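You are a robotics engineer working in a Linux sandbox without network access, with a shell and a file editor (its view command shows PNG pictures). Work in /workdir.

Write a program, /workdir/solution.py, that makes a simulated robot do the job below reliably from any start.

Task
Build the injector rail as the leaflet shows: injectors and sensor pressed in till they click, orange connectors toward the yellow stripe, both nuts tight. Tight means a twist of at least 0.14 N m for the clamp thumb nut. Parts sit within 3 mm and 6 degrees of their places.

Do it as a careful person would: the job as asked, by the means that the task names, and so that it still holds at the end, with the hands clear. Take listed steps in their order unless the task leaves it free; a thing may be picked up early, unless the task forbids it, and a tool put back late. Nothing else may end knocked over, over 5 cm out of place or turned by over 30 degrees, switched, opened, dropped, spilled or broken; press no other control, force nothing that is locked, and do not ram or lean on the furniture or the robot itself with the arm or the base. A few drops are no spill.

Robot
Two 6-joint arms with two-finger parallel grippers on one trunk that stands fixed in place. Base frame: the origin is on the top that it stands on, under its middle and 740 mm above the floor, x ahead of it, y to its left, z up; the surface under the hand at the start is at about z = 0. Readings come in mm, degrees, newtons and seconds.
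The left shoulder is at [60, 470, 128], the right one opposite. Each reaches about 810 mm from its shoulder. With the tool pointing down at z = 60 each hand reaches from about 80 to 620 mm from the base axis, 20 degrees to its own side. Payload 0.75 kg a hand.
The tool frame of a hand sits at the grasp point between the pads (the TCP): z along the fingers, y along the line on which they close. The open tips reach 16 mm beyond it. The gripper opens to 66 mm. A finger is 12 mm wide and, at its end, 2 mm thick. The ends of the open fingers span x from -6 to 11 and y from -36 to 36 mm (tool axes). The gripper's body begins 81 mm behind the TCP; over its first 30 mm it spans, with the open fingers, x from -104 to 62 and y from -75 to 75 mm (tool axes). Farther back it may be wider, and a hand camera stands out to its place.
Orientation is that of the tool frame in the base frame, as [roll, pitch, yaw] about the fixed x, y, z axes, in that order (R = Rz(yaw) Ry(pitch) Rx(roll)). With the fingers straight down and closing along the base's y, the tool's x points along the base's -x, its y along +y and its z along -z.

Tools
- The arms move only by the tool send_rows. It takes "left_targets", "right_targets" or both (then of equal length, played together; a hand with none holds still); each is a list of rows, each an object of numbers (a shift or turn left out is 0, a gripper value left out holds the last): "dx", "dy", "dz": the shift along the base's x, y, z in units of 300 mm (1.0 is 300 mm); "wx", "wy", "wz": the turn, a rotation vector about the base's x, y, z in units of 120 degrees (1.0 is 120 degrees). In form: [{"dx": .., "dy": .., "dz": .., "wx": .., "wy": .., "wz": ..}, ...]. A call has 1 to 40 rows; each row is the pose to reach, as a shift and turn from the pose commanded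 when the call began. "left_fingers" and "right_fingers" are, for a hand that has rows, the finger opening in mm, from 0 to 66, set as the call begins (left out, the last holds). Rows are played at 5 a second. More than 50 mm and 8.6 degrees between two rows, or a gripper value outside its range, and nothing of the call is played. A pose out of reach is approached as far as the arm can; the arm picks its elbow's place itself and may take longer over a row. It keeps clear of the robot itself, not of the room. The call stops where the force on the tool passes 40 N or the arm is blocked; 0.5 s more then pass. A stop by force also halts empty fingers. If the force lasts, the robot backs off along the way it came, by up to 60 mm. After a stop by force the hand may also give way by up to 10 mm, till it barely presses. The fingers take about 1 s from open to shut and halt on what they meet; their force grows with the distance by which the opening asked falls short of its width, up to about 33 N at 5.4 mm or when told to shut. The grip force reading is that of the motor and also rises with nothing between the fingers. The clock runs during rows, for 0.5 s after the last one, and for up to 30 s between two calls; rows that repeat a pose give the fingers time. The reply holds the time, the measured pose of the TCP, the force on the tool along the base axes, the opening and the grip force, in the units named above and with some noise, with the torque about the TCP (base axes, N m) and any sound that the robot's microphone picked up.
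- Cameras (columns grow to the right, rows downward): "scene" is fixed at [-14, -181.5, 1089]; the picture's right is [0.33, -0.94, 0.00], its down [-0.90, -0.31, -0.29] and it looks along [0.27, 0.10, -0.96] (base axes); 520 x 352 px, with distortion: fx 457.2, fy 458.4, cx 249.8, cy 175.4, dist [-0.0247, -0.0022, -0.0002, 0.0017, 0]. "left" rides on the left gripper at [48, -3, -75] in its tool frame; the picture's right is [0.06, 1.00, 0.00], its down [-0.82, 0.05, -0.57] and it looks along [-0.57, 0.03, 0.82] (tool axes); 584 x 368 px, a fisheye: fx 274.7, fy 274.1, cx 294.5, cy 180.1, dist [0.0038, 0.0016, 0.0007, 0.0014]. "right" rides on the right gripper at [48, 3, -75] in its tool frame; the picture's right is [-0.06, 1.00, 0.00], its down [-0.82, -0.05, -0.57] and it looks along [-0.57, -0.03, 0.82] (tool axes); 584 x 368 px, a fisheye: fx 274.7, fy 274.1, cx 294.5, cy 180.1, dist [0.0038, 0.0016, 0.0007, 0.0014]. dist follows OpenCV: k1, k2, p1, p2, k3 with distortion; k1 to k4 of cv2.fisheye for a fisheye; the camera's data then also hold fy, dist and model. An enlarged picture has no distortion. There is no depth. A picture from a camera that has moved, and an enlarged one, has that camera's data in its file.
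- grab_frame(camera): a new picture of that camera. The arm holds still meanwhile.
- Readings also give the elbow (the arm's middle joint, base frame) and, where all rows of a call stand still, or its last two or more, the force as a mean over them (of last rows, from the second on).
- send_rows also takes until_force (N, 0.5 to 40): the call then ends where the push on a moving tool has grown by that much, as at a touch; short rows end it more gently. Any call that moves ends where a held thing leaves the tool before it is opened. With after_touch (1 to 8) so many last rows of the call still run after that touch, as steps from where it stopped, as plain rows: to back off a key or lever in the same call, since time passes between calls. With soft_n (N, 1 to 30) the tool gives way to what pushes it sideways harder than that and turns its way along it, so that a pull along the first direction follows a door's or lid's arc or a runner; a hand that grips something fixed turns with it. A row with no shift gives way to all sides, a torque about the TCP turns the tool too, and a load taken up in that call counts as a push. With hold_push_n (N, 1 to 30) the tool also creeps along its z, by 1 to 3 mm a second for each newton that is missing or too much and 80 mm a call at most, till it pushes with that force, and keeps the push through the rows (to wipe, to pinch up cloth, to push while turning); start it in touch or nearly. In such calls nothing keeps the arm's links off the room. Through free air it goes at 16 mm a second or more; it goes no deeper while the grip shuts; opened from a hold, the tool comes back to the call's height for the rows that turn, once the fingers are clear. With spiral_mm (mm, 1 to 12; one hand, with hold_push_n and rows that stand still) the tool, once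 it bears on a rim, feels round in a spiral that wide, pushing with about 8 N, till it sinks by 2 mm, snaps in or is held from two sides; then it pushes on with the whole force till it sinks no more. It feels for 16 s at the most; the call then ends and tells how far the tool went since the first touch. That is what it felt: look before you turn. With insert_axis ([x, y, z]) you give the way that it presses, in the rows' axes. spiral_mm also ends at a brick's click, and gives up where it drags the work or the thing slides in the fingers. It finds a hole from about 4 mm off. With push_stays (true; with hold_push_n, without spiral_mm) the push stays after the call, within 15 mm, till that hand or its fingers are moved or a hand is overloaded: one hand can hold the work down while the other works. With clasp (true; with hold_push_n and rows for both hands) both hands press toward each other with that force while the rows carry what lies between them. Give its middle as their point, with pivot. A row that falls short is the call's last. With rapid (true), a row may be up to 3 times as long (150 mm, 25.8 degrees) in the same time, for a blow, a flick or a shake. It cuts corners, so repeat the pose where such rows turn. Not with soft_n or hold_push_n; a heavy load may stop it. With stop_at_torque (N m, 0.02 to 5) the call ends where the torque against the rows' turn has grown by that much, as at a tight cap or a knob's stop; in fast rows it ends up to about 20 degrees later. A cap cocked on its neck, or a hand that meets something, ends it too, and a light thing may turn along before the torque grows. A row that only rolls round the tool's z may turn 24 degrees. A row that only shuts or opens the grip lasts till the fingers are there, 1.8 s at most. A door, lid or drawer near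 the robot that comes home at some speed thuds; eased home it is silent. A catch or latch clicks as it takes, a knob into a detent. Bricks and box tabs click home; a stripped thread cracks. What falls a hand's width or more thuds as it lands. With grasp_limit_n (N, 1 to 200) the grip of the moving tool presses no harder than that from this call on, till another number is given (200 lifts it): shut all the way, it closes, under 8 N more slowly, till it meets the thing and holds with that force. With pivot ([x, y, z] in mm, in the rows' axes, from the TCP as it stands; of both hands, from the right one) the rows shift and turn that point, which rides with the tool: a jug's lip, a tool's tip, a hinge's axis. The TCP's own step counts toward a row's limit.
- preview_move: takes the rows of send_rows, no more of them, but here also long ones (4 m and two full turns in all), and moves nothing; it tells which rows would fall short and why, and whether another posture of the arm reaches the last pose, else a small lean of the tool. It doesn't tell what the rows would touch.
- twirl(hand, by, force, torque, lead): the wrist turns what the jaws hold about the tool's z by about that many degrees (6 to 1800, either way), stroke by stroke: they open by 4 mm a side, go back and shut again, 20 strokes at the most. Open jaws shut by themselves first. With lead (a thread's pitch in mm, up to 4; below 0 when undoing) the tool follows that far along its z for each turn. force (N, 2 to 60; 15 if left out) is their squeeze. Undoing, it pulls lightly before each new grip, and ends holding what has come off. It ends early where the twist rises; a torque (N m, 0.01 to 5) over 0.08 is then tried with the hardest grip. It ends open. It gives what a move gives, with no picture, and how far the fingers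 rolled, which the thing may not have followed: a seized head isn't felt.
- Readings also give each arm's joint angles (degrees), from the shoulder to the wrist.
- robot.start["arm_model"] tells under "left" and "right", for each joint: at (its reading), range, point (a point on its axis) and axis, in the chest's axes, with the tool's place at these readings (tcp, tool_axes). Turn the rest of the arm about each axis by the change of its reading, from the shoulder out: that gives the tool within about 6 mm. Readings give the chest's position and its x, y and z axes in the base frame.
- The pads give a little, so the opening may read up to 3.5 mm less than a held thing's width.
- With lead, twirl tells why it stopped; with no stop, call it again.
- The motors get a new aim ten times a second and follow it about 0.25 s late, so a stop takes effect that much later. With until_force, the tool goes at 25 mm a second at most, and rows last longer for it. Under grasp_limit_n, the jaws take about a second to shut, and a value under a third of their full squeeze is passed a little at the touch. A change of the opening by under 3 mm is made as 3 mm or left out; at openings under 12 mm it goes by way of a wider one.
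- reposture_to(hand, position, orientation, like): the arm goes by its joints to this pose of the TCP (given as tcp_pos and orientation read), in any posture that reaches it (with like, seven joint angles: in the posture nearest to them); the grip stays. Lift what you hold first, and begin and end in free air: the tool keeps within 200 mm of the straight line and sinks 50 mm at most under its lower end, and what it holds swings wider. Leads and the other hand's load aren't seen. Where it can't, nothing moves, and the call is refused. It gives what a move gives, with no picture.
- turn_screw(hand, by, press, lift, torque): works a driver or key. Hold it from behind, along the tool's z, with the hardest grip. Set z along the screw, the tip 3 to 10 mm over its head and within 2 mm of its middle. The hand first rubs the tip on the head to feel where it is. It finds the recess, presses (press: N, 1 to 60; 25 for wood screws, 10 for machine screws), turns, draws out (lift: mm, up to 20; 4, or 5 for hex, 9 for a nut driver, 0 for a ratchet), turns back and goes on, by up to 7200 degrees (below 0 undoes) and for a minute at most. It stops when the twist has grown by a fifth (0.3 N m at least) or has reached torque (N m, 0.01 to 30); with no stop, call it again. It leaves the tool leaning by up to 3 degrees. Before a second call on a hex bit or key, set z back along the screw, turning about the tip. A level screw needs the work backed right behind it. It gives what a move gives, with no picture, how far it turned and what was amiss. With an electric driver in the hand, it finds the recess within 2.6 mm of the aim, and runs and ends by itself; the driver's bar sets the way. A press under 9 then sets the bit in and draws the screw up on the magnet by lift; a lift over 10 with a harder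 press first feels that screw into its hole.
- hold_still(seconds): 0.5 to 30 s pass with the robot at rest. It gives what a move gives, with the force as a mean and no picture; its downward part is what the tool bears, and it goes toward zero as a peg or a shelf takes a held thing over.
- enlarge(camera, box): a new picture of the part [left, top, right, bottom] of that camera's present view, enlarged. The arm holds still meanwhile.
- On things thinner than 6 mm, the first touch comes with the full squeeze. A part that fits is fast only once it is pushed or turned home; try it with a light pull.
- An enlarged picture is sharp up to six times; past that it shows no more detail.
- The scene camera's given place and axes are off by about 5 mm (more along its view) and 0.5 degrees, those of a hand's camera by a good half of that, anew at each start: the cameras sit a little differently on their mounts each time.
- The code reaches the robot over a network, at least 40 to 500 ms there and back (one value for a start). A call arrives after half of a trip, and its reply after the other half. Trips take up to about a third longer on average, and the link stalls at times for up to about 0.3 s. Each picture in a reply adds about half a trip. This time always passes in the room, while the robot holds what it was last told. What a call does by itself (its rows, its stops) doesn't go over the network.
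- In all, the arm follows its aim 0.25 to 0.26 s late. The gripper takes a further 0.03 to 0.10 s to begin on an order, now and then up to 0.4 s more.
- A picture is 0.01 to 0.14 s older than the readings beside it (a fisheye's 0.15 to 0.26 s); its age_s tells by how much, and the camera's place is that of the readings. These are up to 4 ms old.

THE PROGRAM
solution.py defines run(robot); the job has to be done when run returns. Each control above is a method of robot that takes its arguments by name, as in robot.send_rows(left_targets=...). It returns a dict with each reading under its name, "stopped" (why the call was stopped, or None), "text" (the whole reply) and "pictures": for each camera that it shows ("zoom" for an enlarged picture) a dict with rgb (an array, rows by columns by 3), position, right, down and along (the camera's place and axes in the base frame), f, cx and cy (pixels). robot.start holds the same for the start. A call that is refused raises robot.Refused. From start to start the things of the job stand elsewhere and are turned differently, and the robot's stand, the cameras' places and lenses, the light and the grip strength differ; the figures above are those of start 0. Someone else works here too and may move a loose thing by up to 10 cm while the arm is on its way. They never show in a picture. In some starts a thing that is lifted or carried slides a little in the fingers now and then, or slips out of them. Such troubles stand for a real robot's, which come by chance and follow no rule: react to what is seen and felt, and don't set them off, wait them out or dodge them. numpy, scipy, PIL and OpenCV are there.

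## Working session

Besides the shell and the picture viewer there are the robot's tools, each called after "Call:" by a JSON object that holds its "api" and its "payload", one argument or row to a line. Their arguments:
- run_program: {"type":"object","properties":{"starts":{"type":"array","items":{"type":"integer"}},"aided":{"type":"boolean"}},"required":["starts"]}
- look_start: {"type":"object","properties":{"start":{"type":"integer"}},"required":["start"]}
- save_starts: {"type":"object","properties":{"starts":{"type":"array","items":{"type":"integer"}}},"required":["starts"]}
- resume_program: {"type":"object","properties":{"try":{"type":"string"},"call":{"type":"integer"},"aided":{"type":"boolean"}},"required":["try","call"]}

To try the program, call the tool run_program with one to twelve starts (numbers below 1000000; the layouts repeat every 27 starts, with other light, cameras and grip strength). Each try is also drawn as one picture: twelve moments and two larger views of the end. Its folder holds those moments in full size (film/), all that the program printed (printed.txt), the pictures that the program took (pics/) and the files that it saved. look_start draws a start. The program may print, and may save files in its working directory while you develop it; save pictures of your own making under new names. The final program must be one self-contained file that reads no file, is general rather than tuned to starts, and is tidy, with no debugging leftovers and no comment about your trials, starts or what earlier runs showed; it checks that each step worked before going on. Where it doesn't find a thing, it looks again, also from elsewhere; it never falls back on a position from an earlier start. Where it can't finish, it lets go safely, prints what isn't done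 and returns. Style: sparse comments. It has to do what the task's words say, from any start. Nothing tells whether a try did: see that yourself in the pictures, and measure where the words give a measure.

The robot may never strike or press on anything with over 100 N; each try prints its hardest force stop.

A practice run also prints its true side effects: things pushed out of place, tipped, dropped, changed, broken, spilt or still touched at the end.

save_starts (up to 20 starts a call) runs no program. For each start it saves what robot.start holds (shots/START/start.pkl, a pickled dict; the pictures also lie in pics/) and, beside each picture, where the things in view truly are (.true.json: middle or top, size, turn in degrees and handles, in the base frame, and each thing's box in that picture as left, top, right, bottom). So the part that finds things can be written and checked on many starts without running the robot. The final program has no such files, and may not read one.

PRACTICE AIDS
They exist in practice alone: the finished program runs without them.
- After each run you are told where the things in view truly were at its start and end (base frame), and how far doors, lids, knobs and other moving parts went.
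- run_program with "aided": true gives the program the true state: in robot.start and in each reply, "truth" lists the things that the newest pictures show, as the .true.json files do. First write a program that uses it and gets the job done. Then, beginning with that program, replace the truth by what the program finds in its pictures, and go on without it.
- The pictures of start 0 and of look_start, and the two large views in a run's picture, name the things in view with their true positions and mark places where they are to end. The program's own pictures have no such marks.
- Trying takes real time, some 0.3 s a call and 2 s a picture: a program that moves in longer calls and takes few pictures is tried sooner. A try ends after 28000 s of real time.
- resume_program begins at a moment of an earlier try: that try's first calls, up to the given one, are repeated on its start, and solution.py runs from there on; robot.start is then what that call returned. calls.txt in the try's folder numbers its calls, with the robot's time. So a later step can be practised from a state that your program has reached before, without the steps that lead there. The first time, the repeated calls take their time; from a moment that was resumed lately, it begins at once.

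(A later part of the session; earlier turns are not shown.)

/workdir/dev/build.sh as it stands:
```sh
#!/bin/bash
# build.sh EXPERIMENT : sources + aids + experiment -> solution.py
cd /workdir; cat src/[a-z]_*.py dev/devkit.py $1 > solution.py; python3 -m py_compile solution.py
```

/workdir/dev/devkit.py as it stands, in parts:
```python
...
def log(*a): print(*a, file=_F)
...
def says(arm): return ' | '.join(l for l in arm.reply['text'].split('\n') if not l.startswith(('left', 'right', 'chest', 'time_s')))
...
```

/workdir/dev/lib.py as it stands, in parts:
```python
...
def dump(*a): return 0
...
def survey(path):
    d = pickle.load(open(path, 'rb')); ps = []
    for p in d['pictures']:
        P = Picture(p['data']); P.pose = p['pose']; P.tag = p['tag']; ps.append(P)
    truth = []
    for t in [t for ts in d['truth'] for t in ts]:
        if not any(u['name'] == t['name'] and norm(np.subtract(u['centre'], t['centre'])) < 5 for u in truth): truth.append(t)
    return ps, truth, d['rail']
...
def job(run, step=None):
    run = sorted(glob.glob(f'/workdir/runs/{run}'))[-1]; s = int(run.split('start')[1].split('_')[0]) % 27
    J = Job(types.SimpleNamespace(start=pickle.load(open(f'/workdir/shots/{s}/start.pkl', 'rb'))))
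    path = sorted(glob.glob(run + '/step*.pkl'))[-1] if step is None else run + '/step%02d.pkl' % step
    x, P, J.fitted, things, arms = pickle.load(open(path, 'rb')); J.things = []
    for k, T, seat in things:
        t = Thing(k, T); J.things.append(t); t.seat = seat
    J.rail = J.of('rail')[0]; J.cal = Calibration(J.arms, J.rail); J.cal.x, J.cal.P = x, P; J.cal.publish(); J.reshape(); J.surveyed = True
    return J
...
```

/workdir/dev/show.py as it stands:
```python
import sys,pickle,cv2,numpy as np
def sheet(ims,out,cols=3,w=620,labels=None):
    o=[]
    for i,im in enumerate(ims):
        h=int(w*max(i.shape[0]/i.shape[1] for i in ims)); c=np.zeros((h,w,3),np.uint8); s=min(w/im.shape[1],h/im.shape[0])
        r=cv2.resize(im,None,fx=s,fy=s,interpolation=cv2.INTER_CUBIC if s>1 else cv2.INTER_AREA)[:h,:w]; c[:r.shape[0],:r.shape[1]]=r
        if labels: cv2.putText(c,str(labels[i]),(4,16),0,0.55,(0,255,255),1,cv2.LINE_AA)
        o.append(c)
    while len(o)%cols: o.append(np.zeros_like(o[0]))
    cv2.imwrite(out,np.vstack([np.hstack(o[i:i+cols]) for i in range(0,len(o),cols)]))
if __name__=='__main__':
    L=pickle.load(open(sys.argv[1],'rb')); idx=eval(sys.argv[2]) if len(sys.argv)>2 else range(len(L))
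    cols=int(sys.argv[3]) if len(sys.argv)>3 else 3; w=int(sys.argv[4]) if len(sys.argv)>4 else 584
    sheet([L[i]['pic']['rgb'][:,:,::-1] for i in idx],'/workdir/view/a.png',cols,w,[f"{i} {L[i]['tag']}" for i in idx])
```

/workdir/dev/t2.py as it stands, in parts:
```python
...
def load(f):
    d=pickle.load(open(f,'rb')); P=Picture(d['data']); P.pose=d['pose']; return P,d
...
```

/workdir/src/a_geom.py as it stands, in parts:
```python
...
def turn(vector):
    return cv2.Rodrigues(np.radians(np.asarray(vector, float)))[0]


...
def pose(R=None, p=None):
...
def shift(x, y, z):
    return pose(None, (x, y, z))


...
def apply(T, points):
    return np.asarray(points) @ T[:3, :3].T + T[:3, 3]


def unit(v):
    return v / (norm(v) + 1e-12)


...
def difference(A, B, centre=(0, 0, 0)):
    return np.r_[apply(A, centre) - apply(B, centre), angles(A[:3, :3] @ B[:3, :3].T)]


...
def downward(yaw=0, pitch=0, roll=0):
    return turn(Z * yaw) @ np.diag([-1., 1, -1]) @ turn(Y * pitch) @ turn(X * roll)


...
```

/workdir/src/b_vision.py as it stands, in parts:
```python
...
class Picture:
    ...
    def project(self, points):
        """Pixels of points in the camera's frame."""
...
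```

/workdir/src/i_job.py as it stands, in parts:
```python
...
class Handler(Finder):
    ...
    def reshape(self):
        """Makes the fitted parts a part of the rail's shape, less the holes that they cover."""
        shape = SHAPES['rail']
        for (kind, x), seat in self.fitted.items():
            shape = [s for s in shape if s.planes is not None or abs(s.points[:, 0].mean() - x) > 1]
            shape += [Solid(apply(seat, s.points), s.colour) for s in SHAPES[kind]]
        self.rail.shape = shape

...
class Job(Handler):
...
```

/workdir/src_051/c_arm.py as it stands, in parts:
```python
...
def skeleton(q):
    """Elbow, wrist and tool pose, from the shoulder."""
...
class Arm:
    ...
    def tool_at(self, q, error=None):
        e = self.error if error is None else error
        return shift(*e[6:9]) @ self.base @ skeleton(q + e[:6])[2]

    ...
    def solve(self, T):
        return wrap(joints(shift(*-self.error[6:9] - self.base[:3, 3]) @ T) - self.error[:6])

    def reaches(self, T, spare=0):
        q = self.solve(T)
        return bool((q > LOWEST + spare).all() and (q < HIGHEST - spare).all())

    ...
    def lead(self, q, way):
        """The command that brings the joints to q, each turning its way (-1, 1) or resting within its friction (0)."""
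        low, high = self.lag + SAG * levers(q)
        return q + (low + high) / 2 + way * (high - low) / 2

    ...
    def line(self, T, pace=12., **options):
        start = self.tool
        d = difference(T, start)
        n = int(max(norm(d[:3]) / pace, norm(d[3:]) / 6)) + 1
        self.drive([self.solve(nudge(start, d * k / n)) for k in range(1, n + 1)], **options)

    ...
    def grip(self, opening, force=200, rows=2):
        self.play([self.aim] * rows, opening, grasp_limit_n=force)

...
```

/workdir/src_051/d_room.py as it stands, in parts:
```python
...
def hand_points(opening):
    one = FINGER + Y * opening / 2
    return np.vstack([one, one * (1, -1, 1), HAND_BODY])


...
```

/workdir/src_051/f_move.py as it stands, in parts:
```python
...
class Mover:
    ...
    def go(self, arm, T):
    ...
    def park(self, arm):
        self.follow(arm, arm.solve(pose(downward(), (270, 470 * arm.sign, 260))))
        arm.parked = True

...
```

View /workdir/view/a.png

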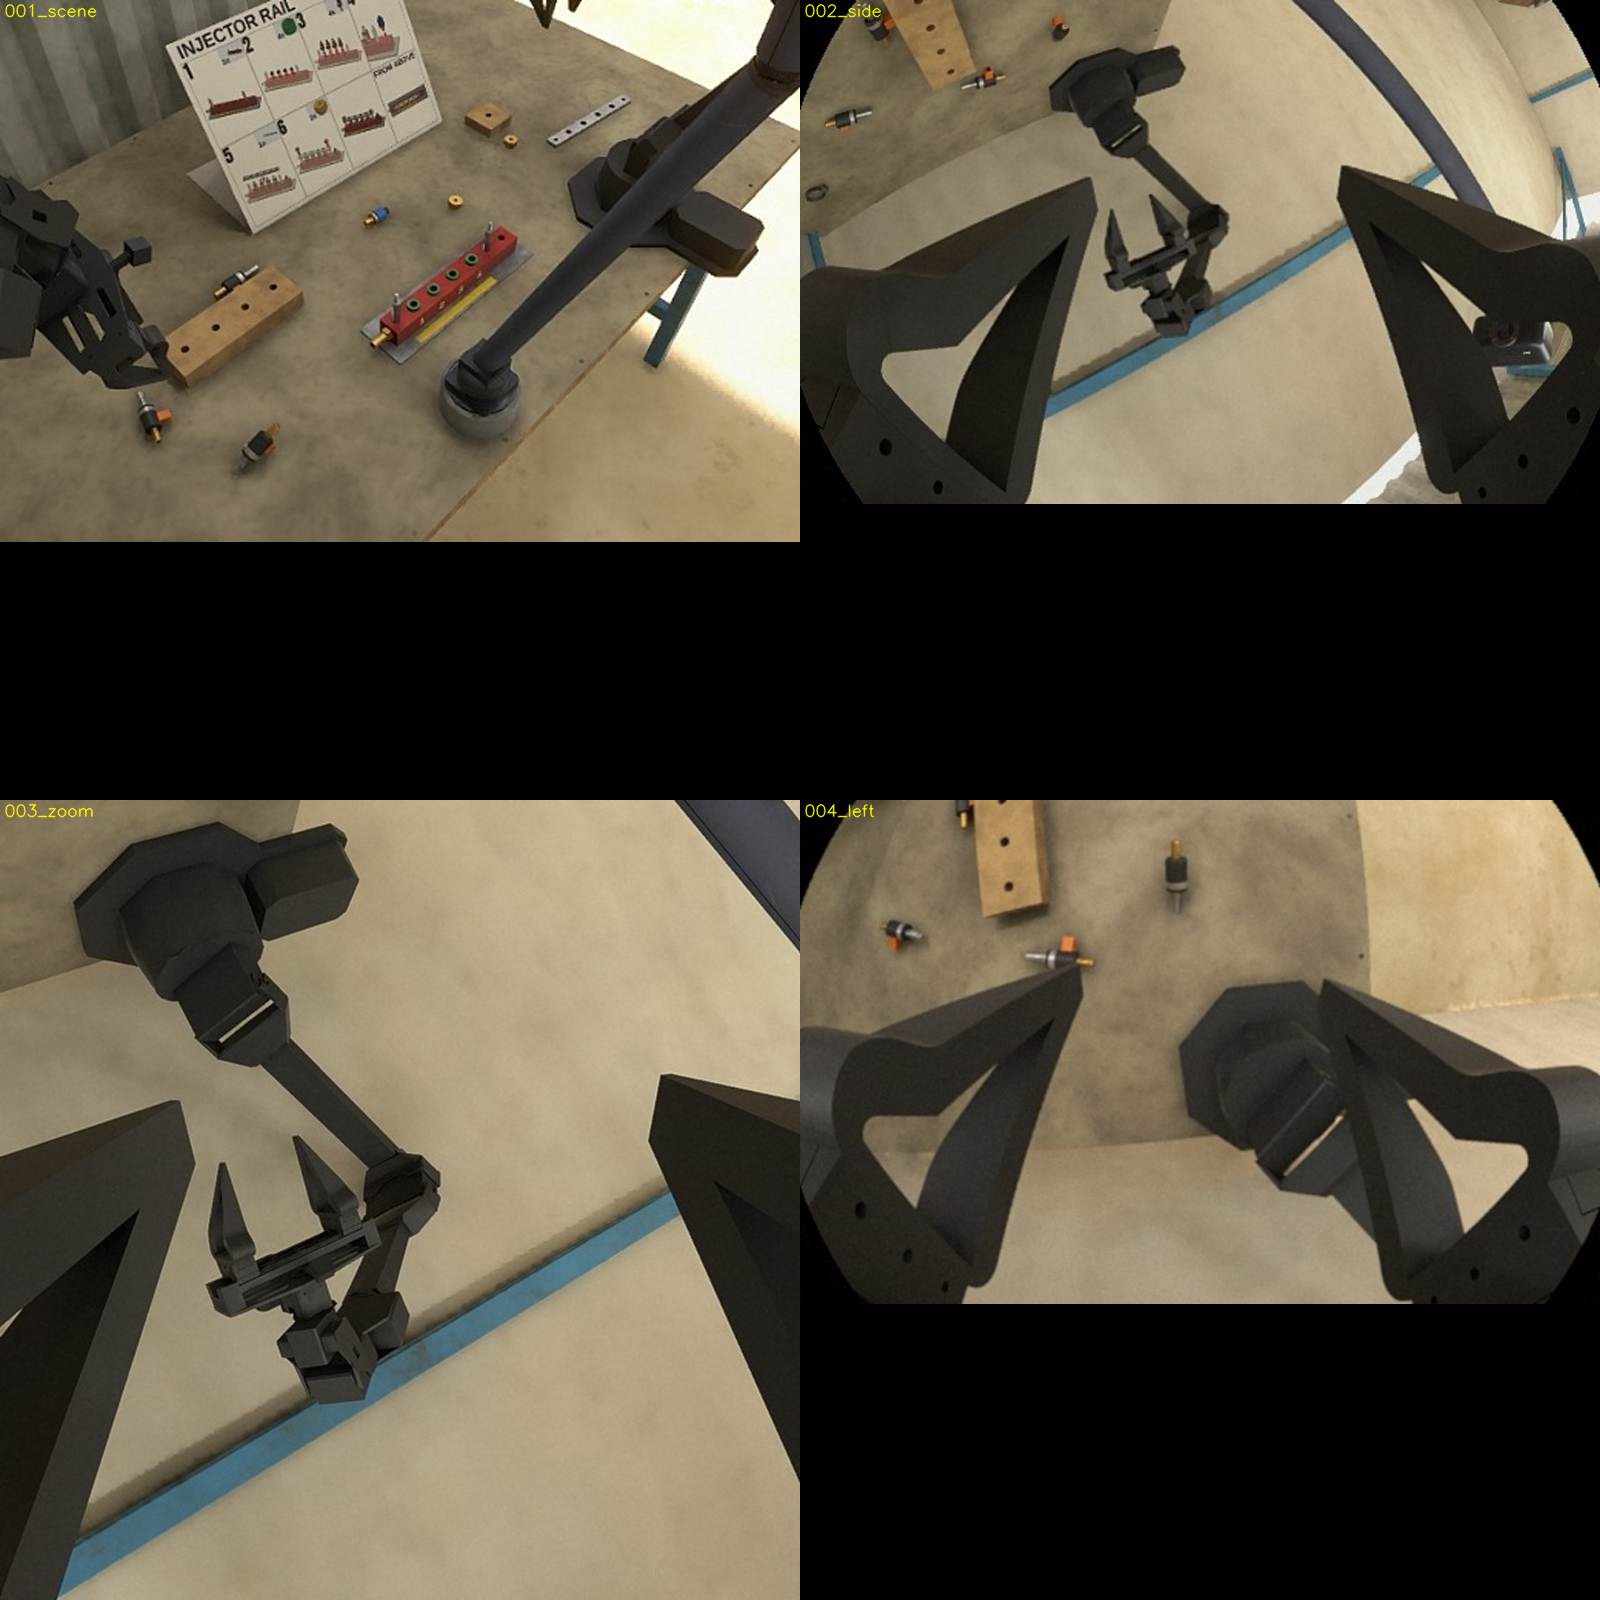

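```bash
cd /workdir/dev; cat > top.py <<'E'
from lib import *
ims = []
for s in range(27):
    st = pickle.load(open(f'/workdir/shots/{s}/start.pkl', 'rb'))
    xs, ys = np.arange(950, -250, -5.), np.arange(950, -951, -5.)
    G = np.stack(np.meshgrid(xs, ys, [0.], indexing='ij'), -1)[:, :, 0]
    out = np.zeros(G.shape[:2] + (3,), 'u1')
    for c in ('left', 'right', 'scene'):
        P = Picture(st['pictures'][c]); cc = apply(inv(P.pose), G.reshape(-1, 3)); u = P.project(cc).reshape(G.shape[:2] + (2,)).astype('f4')
        im = cv2.remap(P.rgb[:, :, ::-1].copy(), u, None, cv2.INTER_LINEAR); ok = (im.sum(2) > (0 if c == 'scene' else 150)) & (cc[:, 2].reshape(G.shape[:2]) > 10)
        if c == 'scene': ok &= (np.hypot(cc[:, 0], cc[:, 1]) / cc[:, 2]).reshape(G.shape[:2]) < 1
        out[ok] = im[ok]
    for y in (-620, 620): cv2.line(out, (int((950 - y) / 5), 0), (int((950 - y) / 5), 300), (0, 0, 255))
    cv2.line(out, (0, 190), (400, 190), (0, 0, 255))
    cv2.putText(out, str(s), (5, 20), 0, .7, (0, 255, 255), 2); ims.append(out)
ims += [ims[0] * 0] * 3
cv2.imwrite('../view/a.png', np.vstack([np.hstack(ims[i:i + 5]) for i in range(0, 30, 5)]))
E
python3 top.py
```

```text
(no output)
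```

View /workdir/view/a.png

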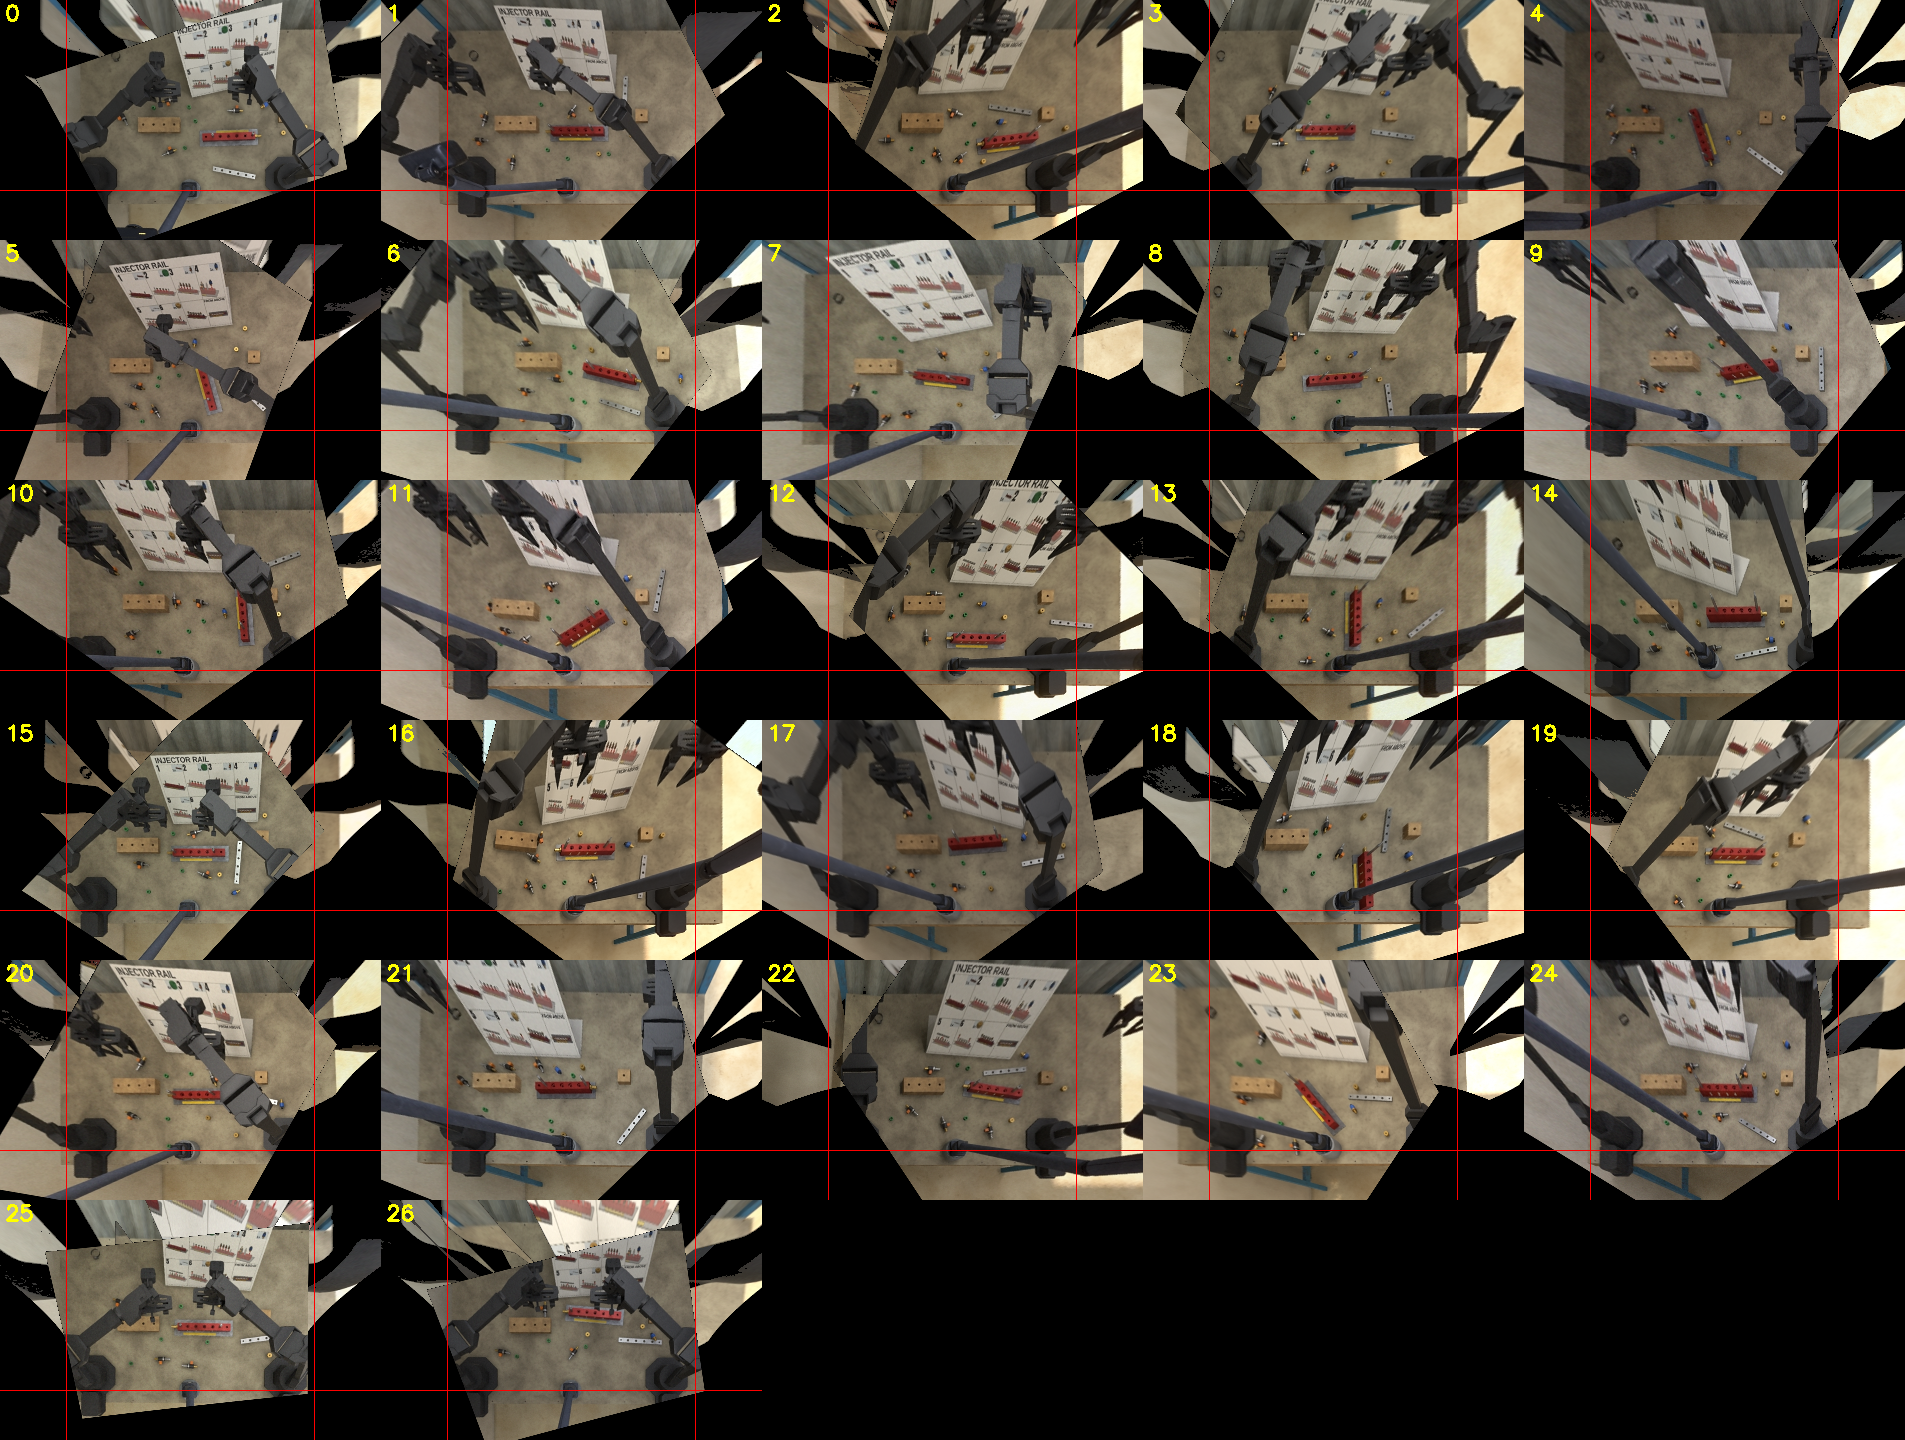

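```bash
cd /workdir/dev; cat > top2.py <<'E'
from lib import *
ims = []
for s in (5, 7, 20, 21, 23, 9):
    st = pickle.load(open(f'/workdir/shots/{s}/start.pkl', 'rb'))
    xs, ys = np.arange(900, -150, -1.5), np.arange(750, 300, -1.5)
    G = np.stack(np.meshgrid(xs, ys, [0.], indexing='ij'), -1)[:, :, 0]
    P = Picture(st['pictures']['scene']); cc = apply(inv(P.pose), G.reshape(-1, 3)); u = P.project(cc).reshape(G.shape[:2] + (2,)).astype('f4')
    out = cv2.remap(P.rgb[:, :, ::-1].copy(), u, None, cv2.INTER_CUBIC); out = cv2.convertScaleAbs(out, alpha=1.6)
    for k in range(0, 700, 40): cv2.line(out, (100, k), (100, k + 8), (0, 0, 255))
    for k in range(0, 300, 40): cv2.line(out, (k, 80), (k + 8, 80), (0, 0, 255))
    ims.append(out)
cv2.imwrite('../view/a.png', np.hstack(ims))
E
python3 top2.py; cd ../runs; sed -n 470,565p 052_start13/out.txt | grep -v "set seal\|whole rail" | cut -c1-230
```

```text
===== injector 1
plan injector direct left 2.8 [285.36 451.54  10.21] [ 23.66 -21.38 160.38 -40.29  39.93  59.36] [ 0.29 -0.3  -0.91] -> [204.86 -84.26  40.48] [-55.38  35.3   85.85 -81.45  67.3  -66.3 ] [-0.59 -0.73 -0.34]
     flat 0.74 propped 0.89 [-1.23  0.73  1.25  0.12  0.05  0.65]
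  #231 injector 0.89 181 [-2.33  0.78  1.38  2.34 -0.45  0.06] brass 0.9 orange 1.0 black 0.8
     flat 0.83 propped 0.84 [-0.63  0.14  0.48 -0.31  0.43 -0.09]
  #232 injector 0.83 222 [ 0.47 -0.29  0.17  0.03 -0.08 -0.06] brass 0.9 orange 1.0 black 0.7
  t1347 at [-4.74 -1.31 12.82 -0.44  1.08  0.08] F [-0.2 -0.5  1.9] open 26.8 0.0 
TROUBLE Trouble('the hand does not get to the injector')
===== injector 1
plan injector direct left 3.8 [283.06 452.41  11.44] [  4.23 -29.66 163.52 -11.88  28.56  20.74] [ 0.34 -0.06 -0.94] -> [204.4  -84.13  40.48] [-54.55  43.11  71.07 -73.98  80.56 -70.44] [-0.74 -0.58 -0.34]
     flat 0.90 propped 0.89 [-0.31  0.07  0.3  -0.11  0.14  0.05]
  #235 injector 0.90 174 [-0.01 -0.81  0.04 -0.19  0.12 -0.22] brass 0.9 orange 1.0 black 0.8
  #236 injector 0.92 206 [ 0.06 -0.14  0.11 -0.06 -0.08  0.12] brass 0.9 orange 1.0 black 0.9
  t1384 at [-18.07  -5.3   11.14  -1.46   3.73   0.36] F [-1.3  0.8  1.9] open 26.8 0.0 
TROUBLE Trouble('the hand does not get to the injector')
===== injector 1
plan injector direct left 4.8 [283.01 451.55  11.48] [  3.98 -29.62 163.45 -11.77  28.66  20.61] [ 0.34 -0.06 -0.94] -> [204.69 -84.48  40.48] [-54.54  43.35  70.6  -73.86  80.82 -70.59] [-0.74 -0.58 -0.34]
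  #239 injector 0.90 176 [ 0.41 -0.02  0.07  0.3  -0.1   0.03] brass 0.9 orange 0.9 black 0.9
  #240 injector 0.92 215 [ 0.13 -0.1   0.17 -0.27 -0.02  0.04] brass 0.9 orange 0.9 black 0.9
  t1420 at [-35.39  -9.94   7.93  -2.61   8.32  -0.71] F [ 5.   0.2 -2.8] open 26.8 0.0 
TROUBLE Trouble('the hand does not get to the injector')
===== injector 1
plan injector relay left 5.2 [283.43 451.55  11.56] [ -1.22 -15.62 149.99  -1.26  47.13   6.86] [ 0. -0. -1.] -> [106.    43.08  11.  ] [-74.46  24.1   96.73  -1.49  59.97 103.15] [-0.   -0.01 -1.  ]
  #243 injector 0.95 157 [ 1.05 -0.17  0.11  0.07 -0.    0.27] brass 1.0 orange 1.0 black 0.9
  #244 injector 0.92 186 [-0.26  0.21  0.19 -0.13  0.03 -0.1 ] brass 0.9 orange 1.0 black 0.9
  t1462 at [-34.66  -7.33   9.39  -5.82 -12.32  -0.45] F [ 7.1 -1.  -1.6] open 26.8 0.0 
TROUBLE Trouble('the hand does not get to the injector')
===== injector 1
plan injector relay left 6.2 [284.49 451.43  11.67] [ -1.28 -15.44 149.79  -1.26  47.15   6.52] [ 0. -0. -1.] -> [106.    43.08  11.  ] [-74.47  24.14  96.66  -1.47  60.07 103.13] [-0.   -0.01 -1.  ]
  #247 injector 0.95 167 [-0.58  0.15  0.08 -0.22  0.15 -0.17] brass 1.0 orange 1.0 black 0.9
  #248 injector 0.95 198 [-0.05 -0.01  0.13 -0.08  0.01  0.06] brass 1.0 orange 1.0 black 0.9
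  t1502 at [-32.25  -7.65  10.26  -5.77 -14.14  -0.42] F [ 8.5 -1.2 -1.7] open 26.8 0.0 
TROUBLE Trouble('the hand does not get to the injector')
===== injector 1
plan injector relay left 6.5 [283.89 451.54  11.74] [-17.51 -15.52 151.78  19.02  49.16 156.28] [ 0.05  0.25 -0.97] -> [106.    43.08  11.  ] [-71.39  17.01 110.37  -9.29  39.26 -68.2 ] [-0.   -0.28 -0.96]
  #251 injector 0.95 171 [-0.24 -0.17  0.08 -0.09  0.05 -0.02] brass 1.0 orange 1.0 black 0.9
  #252 injector 0.92 209 [ 0.22  0.13  0.12  0.11 -0.03  0.06] brass 1.0 orange 0.9 black 0.9
  t1544 at [ -31.91   -4.28   11.9    23.61    1.6  -166.79] F [-3.4 -0.4  3. ] open 26.8 0.0 
TROUBLE Trouble('the hand does not get to the injector')
===== injector 1
plan injector relay left 7.2 [283.64 451.36  11.81] [ -1.3  -15.54 149.83  -1.23  47.34   6.67] [-0.  0. -1.] -> [106.    43.08  11.  ] [-74.43  23.95  96.99  -1.58  59.6  103.23] [-0.   -0.02 -1.  ]
  #255 injector 0.94 165 [ 0.66 -0.24  0.09  0.08 -0.06  0.17] brass 1.0 orange 0.9 black 0.9
  #256 injector 0.95 198 [-0.17 -0.04  0.15  0.15  0.01 -0.06] brass 1.0 orange 0.9 black 1.0
  t1582 at [-40.15  -7.64   2.18   5.15 -11.06  -4.84] F [-2.4  1.   1.6] open 26.8 0.1 
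TROUBLE Trouble('the hand does not get to the injector')
===== injector 1
plan injector relay left 7.5 [284.32 451.16  11.91] [-17.6  -15.43 151.66  18.98  49.24 156.09] [ 0.05  0.25 -0.97] -> [106.    43.08  11.  ] [-71.39  17.01 110.38  -9.29  39.25 -68.2 ] [-0.   -0.28 -0.96]
  #259 injector 0.93 172 [-0.17  0.05  0.09  0.17 -0.03 -0.05] brass 1.0 orange 0.8 black 1.0
  #260 injector 0.94 188 [-0.06 -0.11  0.12  0.04  0.11  0.02] brass 1.0 orange 0.9 black 0.9
  STOP stopped in row 5 (left hand): the force on the tool passed its limit at 50 N (the readings are from after the stop); the commanded pose is now the measured one [ 3.5 -2.   5.5] [0.03, 0.23, -0.05]
TROUBLE Stopped('the left arm was stopped: stopped in row 5 (left hand): the force on the tool passed its limit at 50 N (the readings are from after the stop); the commanded pose is now the measured one')
===== injector 1
plan injector relay left 8.2 [284.14 451.21  11.99] [ -1.36 -15.5  149.75  -1.24  47.36   6.51] [ 0. -0. -1.] -> [106.    43.08  11.  ] [-74.46  24.1   96.73  -1.49  59.96 103.15] [-0.   -0.01 -1.  ]
     flat 0.88 propped 0.90 [ 0.3  -0.06 -0.46 -0.12 -0.03 -0.02]
  #263 injector 0.88 163 [-0.64  0.2  -0.13  0.19  0.16 -0.09] brass 0.9 orange 1.0 black 0.8
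     flat 0.89 propped 0.89 [-0.02  0.    0.    0.02  0.13  0.01]
  #264 injector 0.89 196 [ 0.27  0.3  -0.08  0.19 -0.14  0.07] brass 0.9 orange 0.9 black 0.9
  t1662 at [-0.92 -0.19 -0.76 -0.19  0.06 -0.39] F [ 1.   0.  -3.1] open 26.5 0.1 stops so far: 1, the hardest at 50 N
  t1665 gripped [-0.61  0.18 -0.54 -0.01  0.02  0.01] F [2.5 1.3 0.3] open 7.5 26.4 stops so far: 1, the hardest at 50 N
     firm 0.67 slid 0.80 [ 1.    0.25 -1.74 -0.    1.36 -0.04]
  #265 hold 0.80 57 [-0.95  0.41  1.74  0.24  1.34  0.05] brass 0.6 black 1.0
  t1678 laid [ 0.67  1.54  0.91 -0.13 -0.1   0.31] F [ 0.2 -0.1 -1. ] open 7.5 26.3 stops so far: 1, the hardest at 50 N
plan injector direct left 0.0 [145.    50.     9.78] [-57.74  40.52  79.99 -38.18  89.39 130.63] [-0.71 -0.   -0.71] -> [205.01 -84.6   40.48] [-61.09  30.3   78.41 -49.22  60.35 -96.65] [-0.41 -0.57 -0.71]
     flat 0.80 propped 0.92 [-1.3  -0.03 -0.57 -0.02  0.5  -0.09]
  #266 injector 0.92 183 [-0.2   1.1  -0.9   0.96  0.25 -0.8 ] brass 1.0 orange 0.9 black 0.8
     flat 0.90 propped 0.85 [ 0.36  0.    0.13 -0.05 -0.06  0.  ]
  #267 injector 0.90 217 [ 0.94 -0.04  0.12 -0.26 -0.06  0.11] brass 1.0 orange 0.9 black 0.8
  t1702 at [ 0.56  0.18  0.44  0.3  -0.17 -0.29] F [-3.8  4.6  0.1] open 26.5 0.1 stops so far: 1, the hardest at 50 N
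  t1705 gripped [ 0.45  0.08  0.83  0.09 -0.08 -0.38] F [-1.7  1.2  1.3] open 7.5 26.7 stops so far: 1, the hardest at 50 N
  STOP stopped in row 5 (left hand): the held thing left the tool; the commanded pose is now the measured one [-1.   1.1 -0.1] [-0.1, -0.07, 0.09]
TROUBLE Stopped('the left arm was stopped: stopped in row 5 (left hand): the held thing left the tool; the commanded pose is now the measured one')
Traceback (most recent call last):
  File "solution.py", line 1871, in go_through
    J.work(); log('DONE')
    ~~~~~~^^
  File "solution.py", line 1799, in work
    self.advance()
    ~~~~~~~~~~~~^^
```

View /workdir/view/a.png

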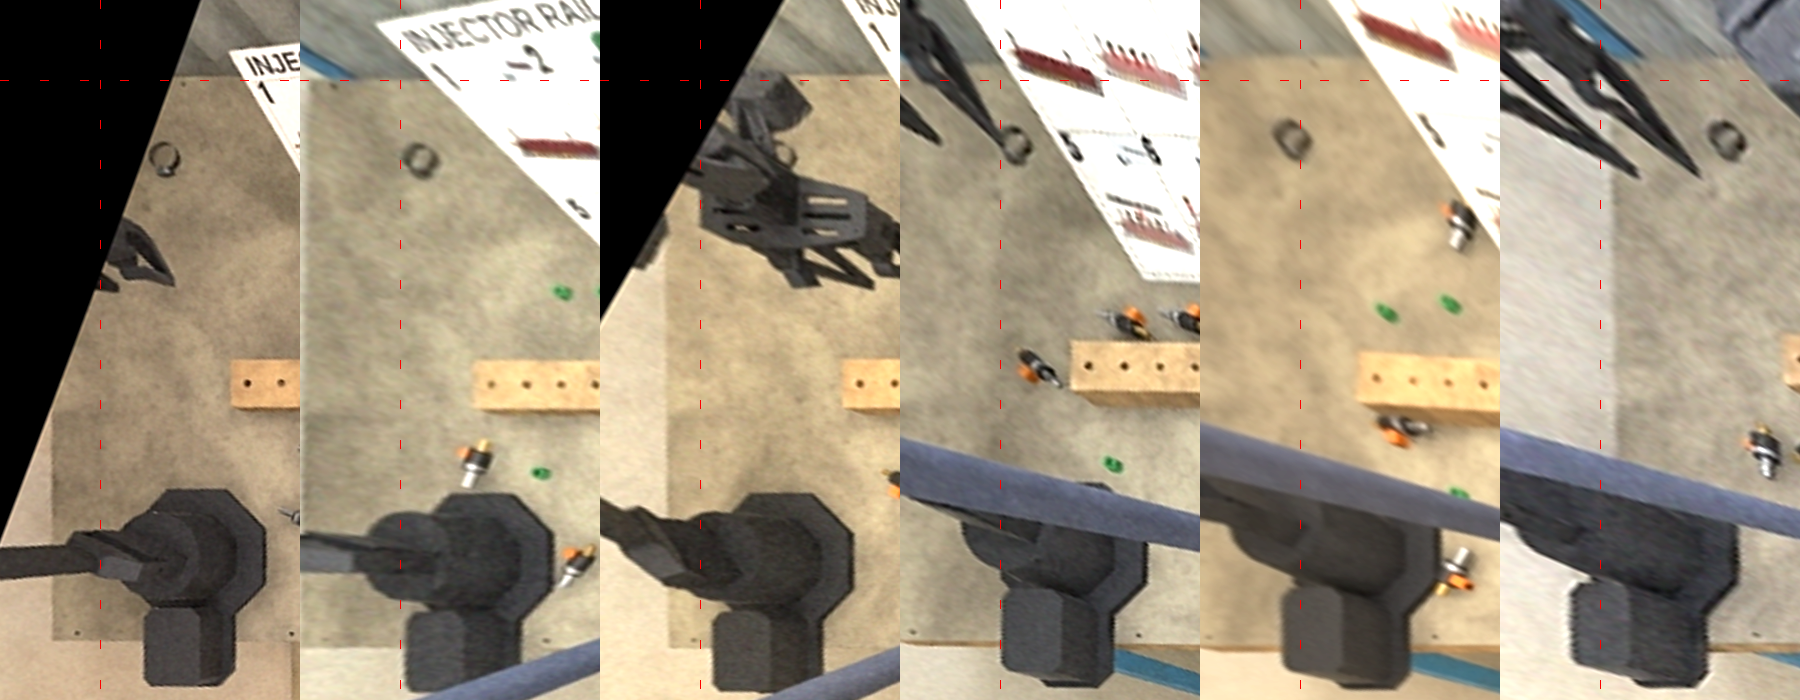

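```bash
cd /workdir; ls runs/052_start13/*.pkl; cat > dev/x11.py <<'E'
def rows_to(arm, q):
    d = difference(skeleton(q)[2], skeleton(arm.aim)[2]) / np.repeat((300, 120), 3)
    return dict(zip(('dx', 'dy', 'dz', 'wx', 'wy', 'wz'), d.tolist()))
def run(robot):
    J = Job(robot)
    L, R = J.arms
    for a in J.arms: J.park(a)
    x = _pk.load(open('/workdir/runs/052_start13/step07.pkl', 'rb'))[0]
    L.error = x[:15]; log(L.error)
    L.grip(27)
    for q in ([23.66, -21.38, 160.38, -40.29, 39.93, 59.36], [4.23, -29.66, 163.52, -11.88, 28.56, 20.74], [-1.22, -15.62, 149.99, -1.26, 47.13, 6.86], [-17.51, -15.52, 151.78, 19.02, 49.16, 156.28]):
        T = L.tool_at(np.array(q))
        log('=====', q, T[:3, 3], T[:3, 0])
        J.go(L, shift(0, 0, 45) @ T); log('hover', difference(L.tool, shift(0, 0, 45) @ T), says(L))
        for h in (35, 25, 15, 10, 5, 0):
            r = robot.preview_move(left_targets=[rows_to(L, L.lead(L.solve(shift(0, 0, h) @ T), 0))])
            log(h, r['text'][:400].replace('\n', ' | '))
        log([k for k in r if k != 'pictures'])
        L.line(shift(0, 0, 22) @ T); log('22', difference(L.tool, shift(0, 0, 22) @ T), says(L))
        J.park(L)
E
dev/build.sh dev/x11.py
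```

```text
runs/052_start13/step00.pkl
runs/052_start13/step01.pkl
runs/052_start13/step02.pkl
runs/052_start13/step03.pkl
runs/052_start13/step04.pkl
runs/052_start13/step05.pkl
runs/052_start13/step06.pkl
runs/052_start13/step07.pkl
```

Call:
{"api": "run_program", "payload": {
  "starts": [13]
}}

```text
start 13: the program ran to its end; ended at 54 s after 39 calls; force stops 0; side effects: none; picture: runs/055_start13/film.png
truly, at the start (base frame, mm): injector rail body middle [245.0, -86.0, 45.0], turned 179.0 degrees; injector seal middle [161.0, 269.0, 6.0], turned -63.0 degrees; injector seal middle [244.0, 312.0, 6.0], turned 157.0 degrees; injector seal middle [73.0, 37.0, 6.0], turned 2.0 degrees; injector seal middle [377.0, 11.0, 6.0], turned 147.0 degrees; clamp bar middle [229.0, -446.0, 4.0], turned 128.0 degrees; gas injector middle [255.0, 141.0, 10.0], turned -127.0 degrees; gas injector middle [42.0, 141.0, 10.0], turned 0.0 degrees; gas injector middle [184.0, 33.0, 10.0], turned -32.0 degrees; gas injector middle [274.0, 450.0, 10.0], turned -100.0 degrees; clamp thumb nut middle [142.0, -211.0, 8.0], turned -89.0 degrees; clamp thumb nut middle [179.0, -284.0, 8.0], turned 6.0 degrees; pressure sensor middle [320.0, -210.0, 11.0], turned -11.0 degrees; injector block middle [315.0, 250.0, 16.0], turned -90.0 degrees; leaflet middle [550.0, 9.0, 133.0], turned -93.0 degrees; sensor block middle [360.0, -360.0, 10.0], turned -90.0 degrees
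truly, at the end (base frame, mm): injector rail body middle [245.0, -86.0, 45.0], turned 179.0 degrees; injector seal middle [161.0, 269.0, 6.0], turned -63.0 degrees; injector seal middle [244.0, 312.0, 6.0], turned 157.0 degrees; injector seal middle [73.0, 37.0, 6.0], turned 2.0 degrees; injector seal middle [377.0, 11.0, 6.0], turned 147.0 degrees; clamp bar middle [229.0, -446.0, 4.0], turned 128.0 degrees; gas injector middle [255.0, 141.0, 10.0], turned -127.0 degrees; gas injector middle [42.0, 141.0, 10.0], turned 0.0 degrees; gas injector middle [184.0, 33.0, 10.0], turned -32.0 degrees; gas injector middle [274.0, 450.0, 10.0], turned -100.0 degrees; clamp thumb nut middle [142.0, -211.0, 8.0], turned -89.0 degrees; clamp thumb nut middle [179.0, -284.0, 8.0], turned 6.0 degrees; pressure sensor middle [320.0, -210.0, 11.0], turned -11.0 degrees; sensor block middle [360.0, -360.0, 10.0], turned -90.0 degrees; injector block middle [315.0, 250.0, 16.0], turned -90.0 degrees
```

```bash
cd /workdir; cut -c1-420 runs/055_start13/out.txt
```

```text
[-0.42  0.62 -0.92  1.24 -1.31  2.11 -0.21 -0.58 -0.73  0.03  0.22  3.97 -0.23 -0.16 -0.11]
===== [23.66, -21.38, 160.38, -40.29, 39.93, 59.36] [254.38 467.47  22.48] [-0.94  0.08 -0.33]
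hover [ 2.04 -0.26 -0.39  0.46 -0.38 -0.01] 
35 every row is in reach
25 every row is in reach
15 every row is in reach
10 every row is in reach
5 left hand would fall short: row 1 (row 1: the arm would meet the robot's body; short by 4.0 mm and 0.0 degrees; no clear posture reaches the last pose from here; it does with the tool turned by [-9.0, 10.0, -7.0] degrees about the base axes)
0 left hand would fall short: row 1 (row 1: the arm would meet the robot's body; short by 8.0 mm and 0.0 degrees; no clear posture reaches the last pose from here; it does with the tool turned by [-9.0, 10.0, -7.0] degrees about the base axes)
['stopped', 'text', 'left hand would fall short']
22 [ 1.91  0.35  0.13  0.19 -0.2  -0.03] 
===== [4.23, -29.66, 163.52, -11.88, 28.56, 20.74] [251.47 465.25  24.38] [-0.92  0.17 -0.34]
hover [-0.3   0.55  1.79  0.18 -0.22  0.25] 
35 every row is in reach
25 every row is in reach
15 every row is in reach
10 every row is in reach
5 left hand would fall short: row 1 (row 1: the arm would meet the robot's body; short by 5.0 mm and 0.0 degrees; no clear posture reaches the last pose from here; it does with the tool turned by [-9.0, 12.0, -4.0] degrees about the base axes)
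0 left hand would fall short: row 1 (row 1: the arm would meet the robot's body; short by 11.0 mm and 0.0 degrees; no clear posture reaches the last pose from here; it does with the tool turned by [-9.0, 12.0, -4.0] degrees about the base axes)
['stopped', 'text', 'left hand would fall short']
22 [ 0.37  0.25  0.94 -0.06 -0.11  0.66] 
===== [-1.22, -15.62, 149.99, -1.26, 47.13, 6.86] [255.94 463.75  24.11] [-0.98  0.18 -0.  ]
hover [-0.95 -0.27  0.08  0.   -0.18  0.23] 
35 every row is in reach
25 every row is in reach
15 every row is in reach
10 every row is in reach
5 every row is in reach
0 every row is in reach
['stopped', 'text', 'every row is in reach']
22 [-0.49  0.73 -0.57 -0.02  0.13  0.03] 
===== [-17.51, -15.52, 151.78, 19.02, 49.16, 156.28] [249.4  461.98  23.96] [ 0.98 -0.18 -0.  ]
hover [-0.44  0.35 -0.22 -0.28 -0.19  0.24] 
35 every row is in reach
25 every row is in reach
15 every row is in reach
10 every row is in reach
5 every row is in reach
0 every row is in reach
['stopped', 'text', 'every row is in reach']
22 [ 0.66  0.07  0.34 -0.21 -0.17  0.43] 
```

```bash
cd /workdir; cat > dev/x11.py <<'E'
def rows_to(arm, q):
    d = difference(skeleton(q)[2], skeleton(arm.aim)[2]) / np.repeat((300, 120), 3)
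    return dict(zip(('dx', 'dy', 'dz', 'wx', 'wy', 'wz'), d.tolist()))
def run(robot):
    J = Job(robot)
    L, R = J.arms
    for a in J.arms: J.park(a)
    R.grip(27)
    rng = np.random.default_rng(int(abs(robot.start['left_tcp_pos'][0]) * 10))
    out = []
    while len(out) < 500:
        r, a = rng.uniform(110, 260), np.radians(rng.uniform(-70, 120))
        p = R.base[:3, 3] * (1, 1, 0) + (r * np.cos(a), r * np.sin(a), rng.uniform(18, 60))
        t = rng.uniform(0, 360); T = pose(turn(np.array([np.cos(np.radians(t)), np.sin(np.radians(t)), 0]) * rng.uniform(0, 55)) @ downward(rng.uniform(0, 360)), p)
        if not R.reaches(T, 3): continue
        P = apply(T, hand_points(27)) - R.base[:3, 3] * (1, 1, 0)
        m = norm(P[P[:, 2] < 200, :2], axis=1).min()
        if not 70 < m < 160: continue
        q = R.solve(T); hi = R.solve(shift(*unit((p - R.base[:3, 3]) * (1, 1, 0)) * 90) @ shift(0, 0, 60) @ T)
        path = [R.aim + (hi - R.aim) * k / 6 for k in range(1, 7)] + [q]
        rows = [rows_to(R, x) for x in path]
        try: text = robot.preview_move(right_targets=rows)['text']
        except robot.Refused as e: text = 'refused ' + str(e)
        out.append((T, q, text))
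    _pk.dump(out, open('samples.pkl', 'wb'))
    T = R.tool_at(np.array([-4.23, -29.66, 163.52, 11.88, 28.56, -20.74]))
    J.go(R, shift(0, 0, 45) @ T)
    R.line(shift(-10, 0, 0) @ T); log(difference(R.tool, T), says(R), list(R.reply))
    R.line(shift(0, 0, 45) @ T); log(difference(R.tool, shift(0, 0, 45) @ T), says(R))
    J.park(R)
E
dev/build.sh dev/x11.py; python3 - <<'E'
import json,glob
import numpy as np
for s in range(27):
    th={}
    for f in glob.glob(f'/workdir/shots/{s}/pics/*.true.json'):
        d=json.load(open(f))
        for t in (d if isinstance(d,list) else d.get('things',d)): th[t['name'],tuple(t['centre'])]=t
    ys=[(t['centre'][1],t['name']) for t in th.values() if t['name']!='injector block']
    b=[t['centre'][1] for t in th.values() if t['name']=='injector block']
    near=sorted((round(min(np.hypot(t['centre'][0]-60,abs(t['centre'][1])-470),999)),t['name'][-8:],t['centre'][:2],t['yaw']) for t in th.values())[:2]
    print(s,b,max(ys),min(ys)[0],near)
E
```

```text
0 [150.0] (335.0, 'gas injector') -559.0 [(219, 'humb nut', [278.0, -454.0], 25.0), (258, 'lamp bar', [84.0, -213.0], -101.0)]
1 [250.0] (436.0, 'gas injector') -360.0 [(179, 'injector', [236.0, 436.0], 176.0), (199, 'injector', [132.0, 284.0], 82.0)]
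2 [150.0] (321.0, 'gas injector') -554.0 [(238, 'injector', [245.0, 321.0], -1.0), (247, 'humb nut', [292.0, -554.0], -152.0)]
3 [350.0] (395.0, 'injector seal') -278.0 [(128, 'tor seal', [164.0, 395.0], 83.0), (226, 'humb nut', [131.0, -255.0], -159.0)]
4 [350.0] (503.0, 'gas injector') -347.0 [(145, 'injector', [185.0, 397.0], 103.0), (203, 'injector', [262.0, 493.0], 62.0)]
5 [300.0] (302.0, 'gas injector') -310.0 [(179, 'injector', [122.0, 302.0], -24.0), (215, 'lamp bar', [172.0, -287.0], -134.0)]
6 [150.0] (237.0, 'gas injector') -545.0 [(196, 'e sensor', [241.0, -545.0], -6.0), (232, 'lamp bar', [103.0, -242.0], 72.0)]
7 [350.0] (570.0, 'hose clip') -289.0 [(142, 'injector', [58.0, 328.0], 52.0), (148, 'injector', [208.0, 479.0], 69.0)]
8 [350.0] (516.0, 'injector seal') -266.0 [(156, 'injector', [214.0, 447.0], -159.0), (210, 'lamp bar', [108.0, -266.0], 8.0)]
9 [150.0] (317.0, 'gas injector') -547.0 [(209, 'injector', [203.0, 317.0], 94.0), (243, 'lamp bar', [290.0, -547.0], 1.0)]
10 [200.0] (374.0, 'gas injector') -487.0 [(208, 'humb nut', [266.0, -445.0], -53.0), (223, 'injector', [167.0, 274.0], -155.0)]
11 [254.0] (384.0, 'gas injector') -442.0 [(205, 'injector', [192.0, 313.0], 165.0), (259, 'injector', [304.0, 384.0], 111.0)]
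12 [150.0] (305.0, 'gas injector') -596.0 [(212, 'lamp bar', [231.0, -596.0], -96.0), (234, 'humb nut', [292.0, -439.0], 43.0)]
13 [250.0] (450.0, 'gas injector') -446.0 [(171, 'lamp bar', [229.0, -446.0], 128.0), (215, 'injector', [274.0, 450.0], -100.0)]
14 [250.0] (445.0, 'injector seal') -360.0 [(183, 'injector', [95.0, 290.0], 15.0), (195, 'tor seal', [234.0, 382.0], -117.0)]
15 [250.0] (319.0, 'injector seal') -371.0 [(244, 'e sensor', [87.0, -228.0], 112.0), (265, 'tor seal', [89.0, 207.0], 158.0)]
16 [273.0] (353.0, 'injector seal') -441.0 [(120, 'tor seal', [88.0, 353.0], -138.0), (156, 'lamp bar', [157.0, -348.0], 173.0)]
17 [150.0] (306.0, 'gas injector') -557.0 [(186, 'lamp bar', [245.0, -456.0], -79.0), (209, 'injector', [190.0, 306.0], 43.0)]
18 [250.0] (402.0, 'gas injector') -360.0 [(168, 'humb nut', [159.0, -334.0], 57.0), (218, 'e sensor', [239.0, -346.0], 30.0)]
19 [200.0] (352.0, 'injector seal') -459.0 [(243, 'tor seal', [272.0, 352.0], -174.0), (245, 'humb nut', [236.0, -299.0], -74.0)]
20 [250.0] (280.0, 'gas injector') -459.0 [(170, 'e sensor', [230.0, -459.0], -173.0), (219, 'injector', [169.0, 280.0], 153.0)]
21 [350.0] (524.0, 'gas injector') -298.0 [(141, 'tor seal', [191.0, 417.0], -172.0), (182, 'lamp bar', [119.0, -298.0], 144.0)]
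22 [150.0] (370.0, 'hose clip') -549.0 [(192, 'tor seal', [159.0, 306.0], -165.0), (202, 'humb nut', [150.0, -289.0], 0.0)]
23 [339.0] (437.0, 'injector seal') -274.0 [(141, 'injector', [29.0, 332.0], -121.0), (159, 'tor seal', [146.0, 336.0], -145.0)]
24 [250.0] (435.0, 'injector seal') -360.0 [(208, 'tor seal', [200.0, 316.0], -87.0), (224, 'tor seal', [281.0, 435.0], 104.0)]
25 [250.0] (346.0, 'gas injector') -388.0 [(137, 'humb nut', [170.0, -388.0], -168.0), (191, 'tor seal', [124.0, 290.0], -22.0)]
26 [200.0] (340.0, 'gas injector') -410.0 [(178, 'injector', [181.0, 340.0], 168.0), (213, 'e sensor', [262.0, -402.0], -34.0)]
```

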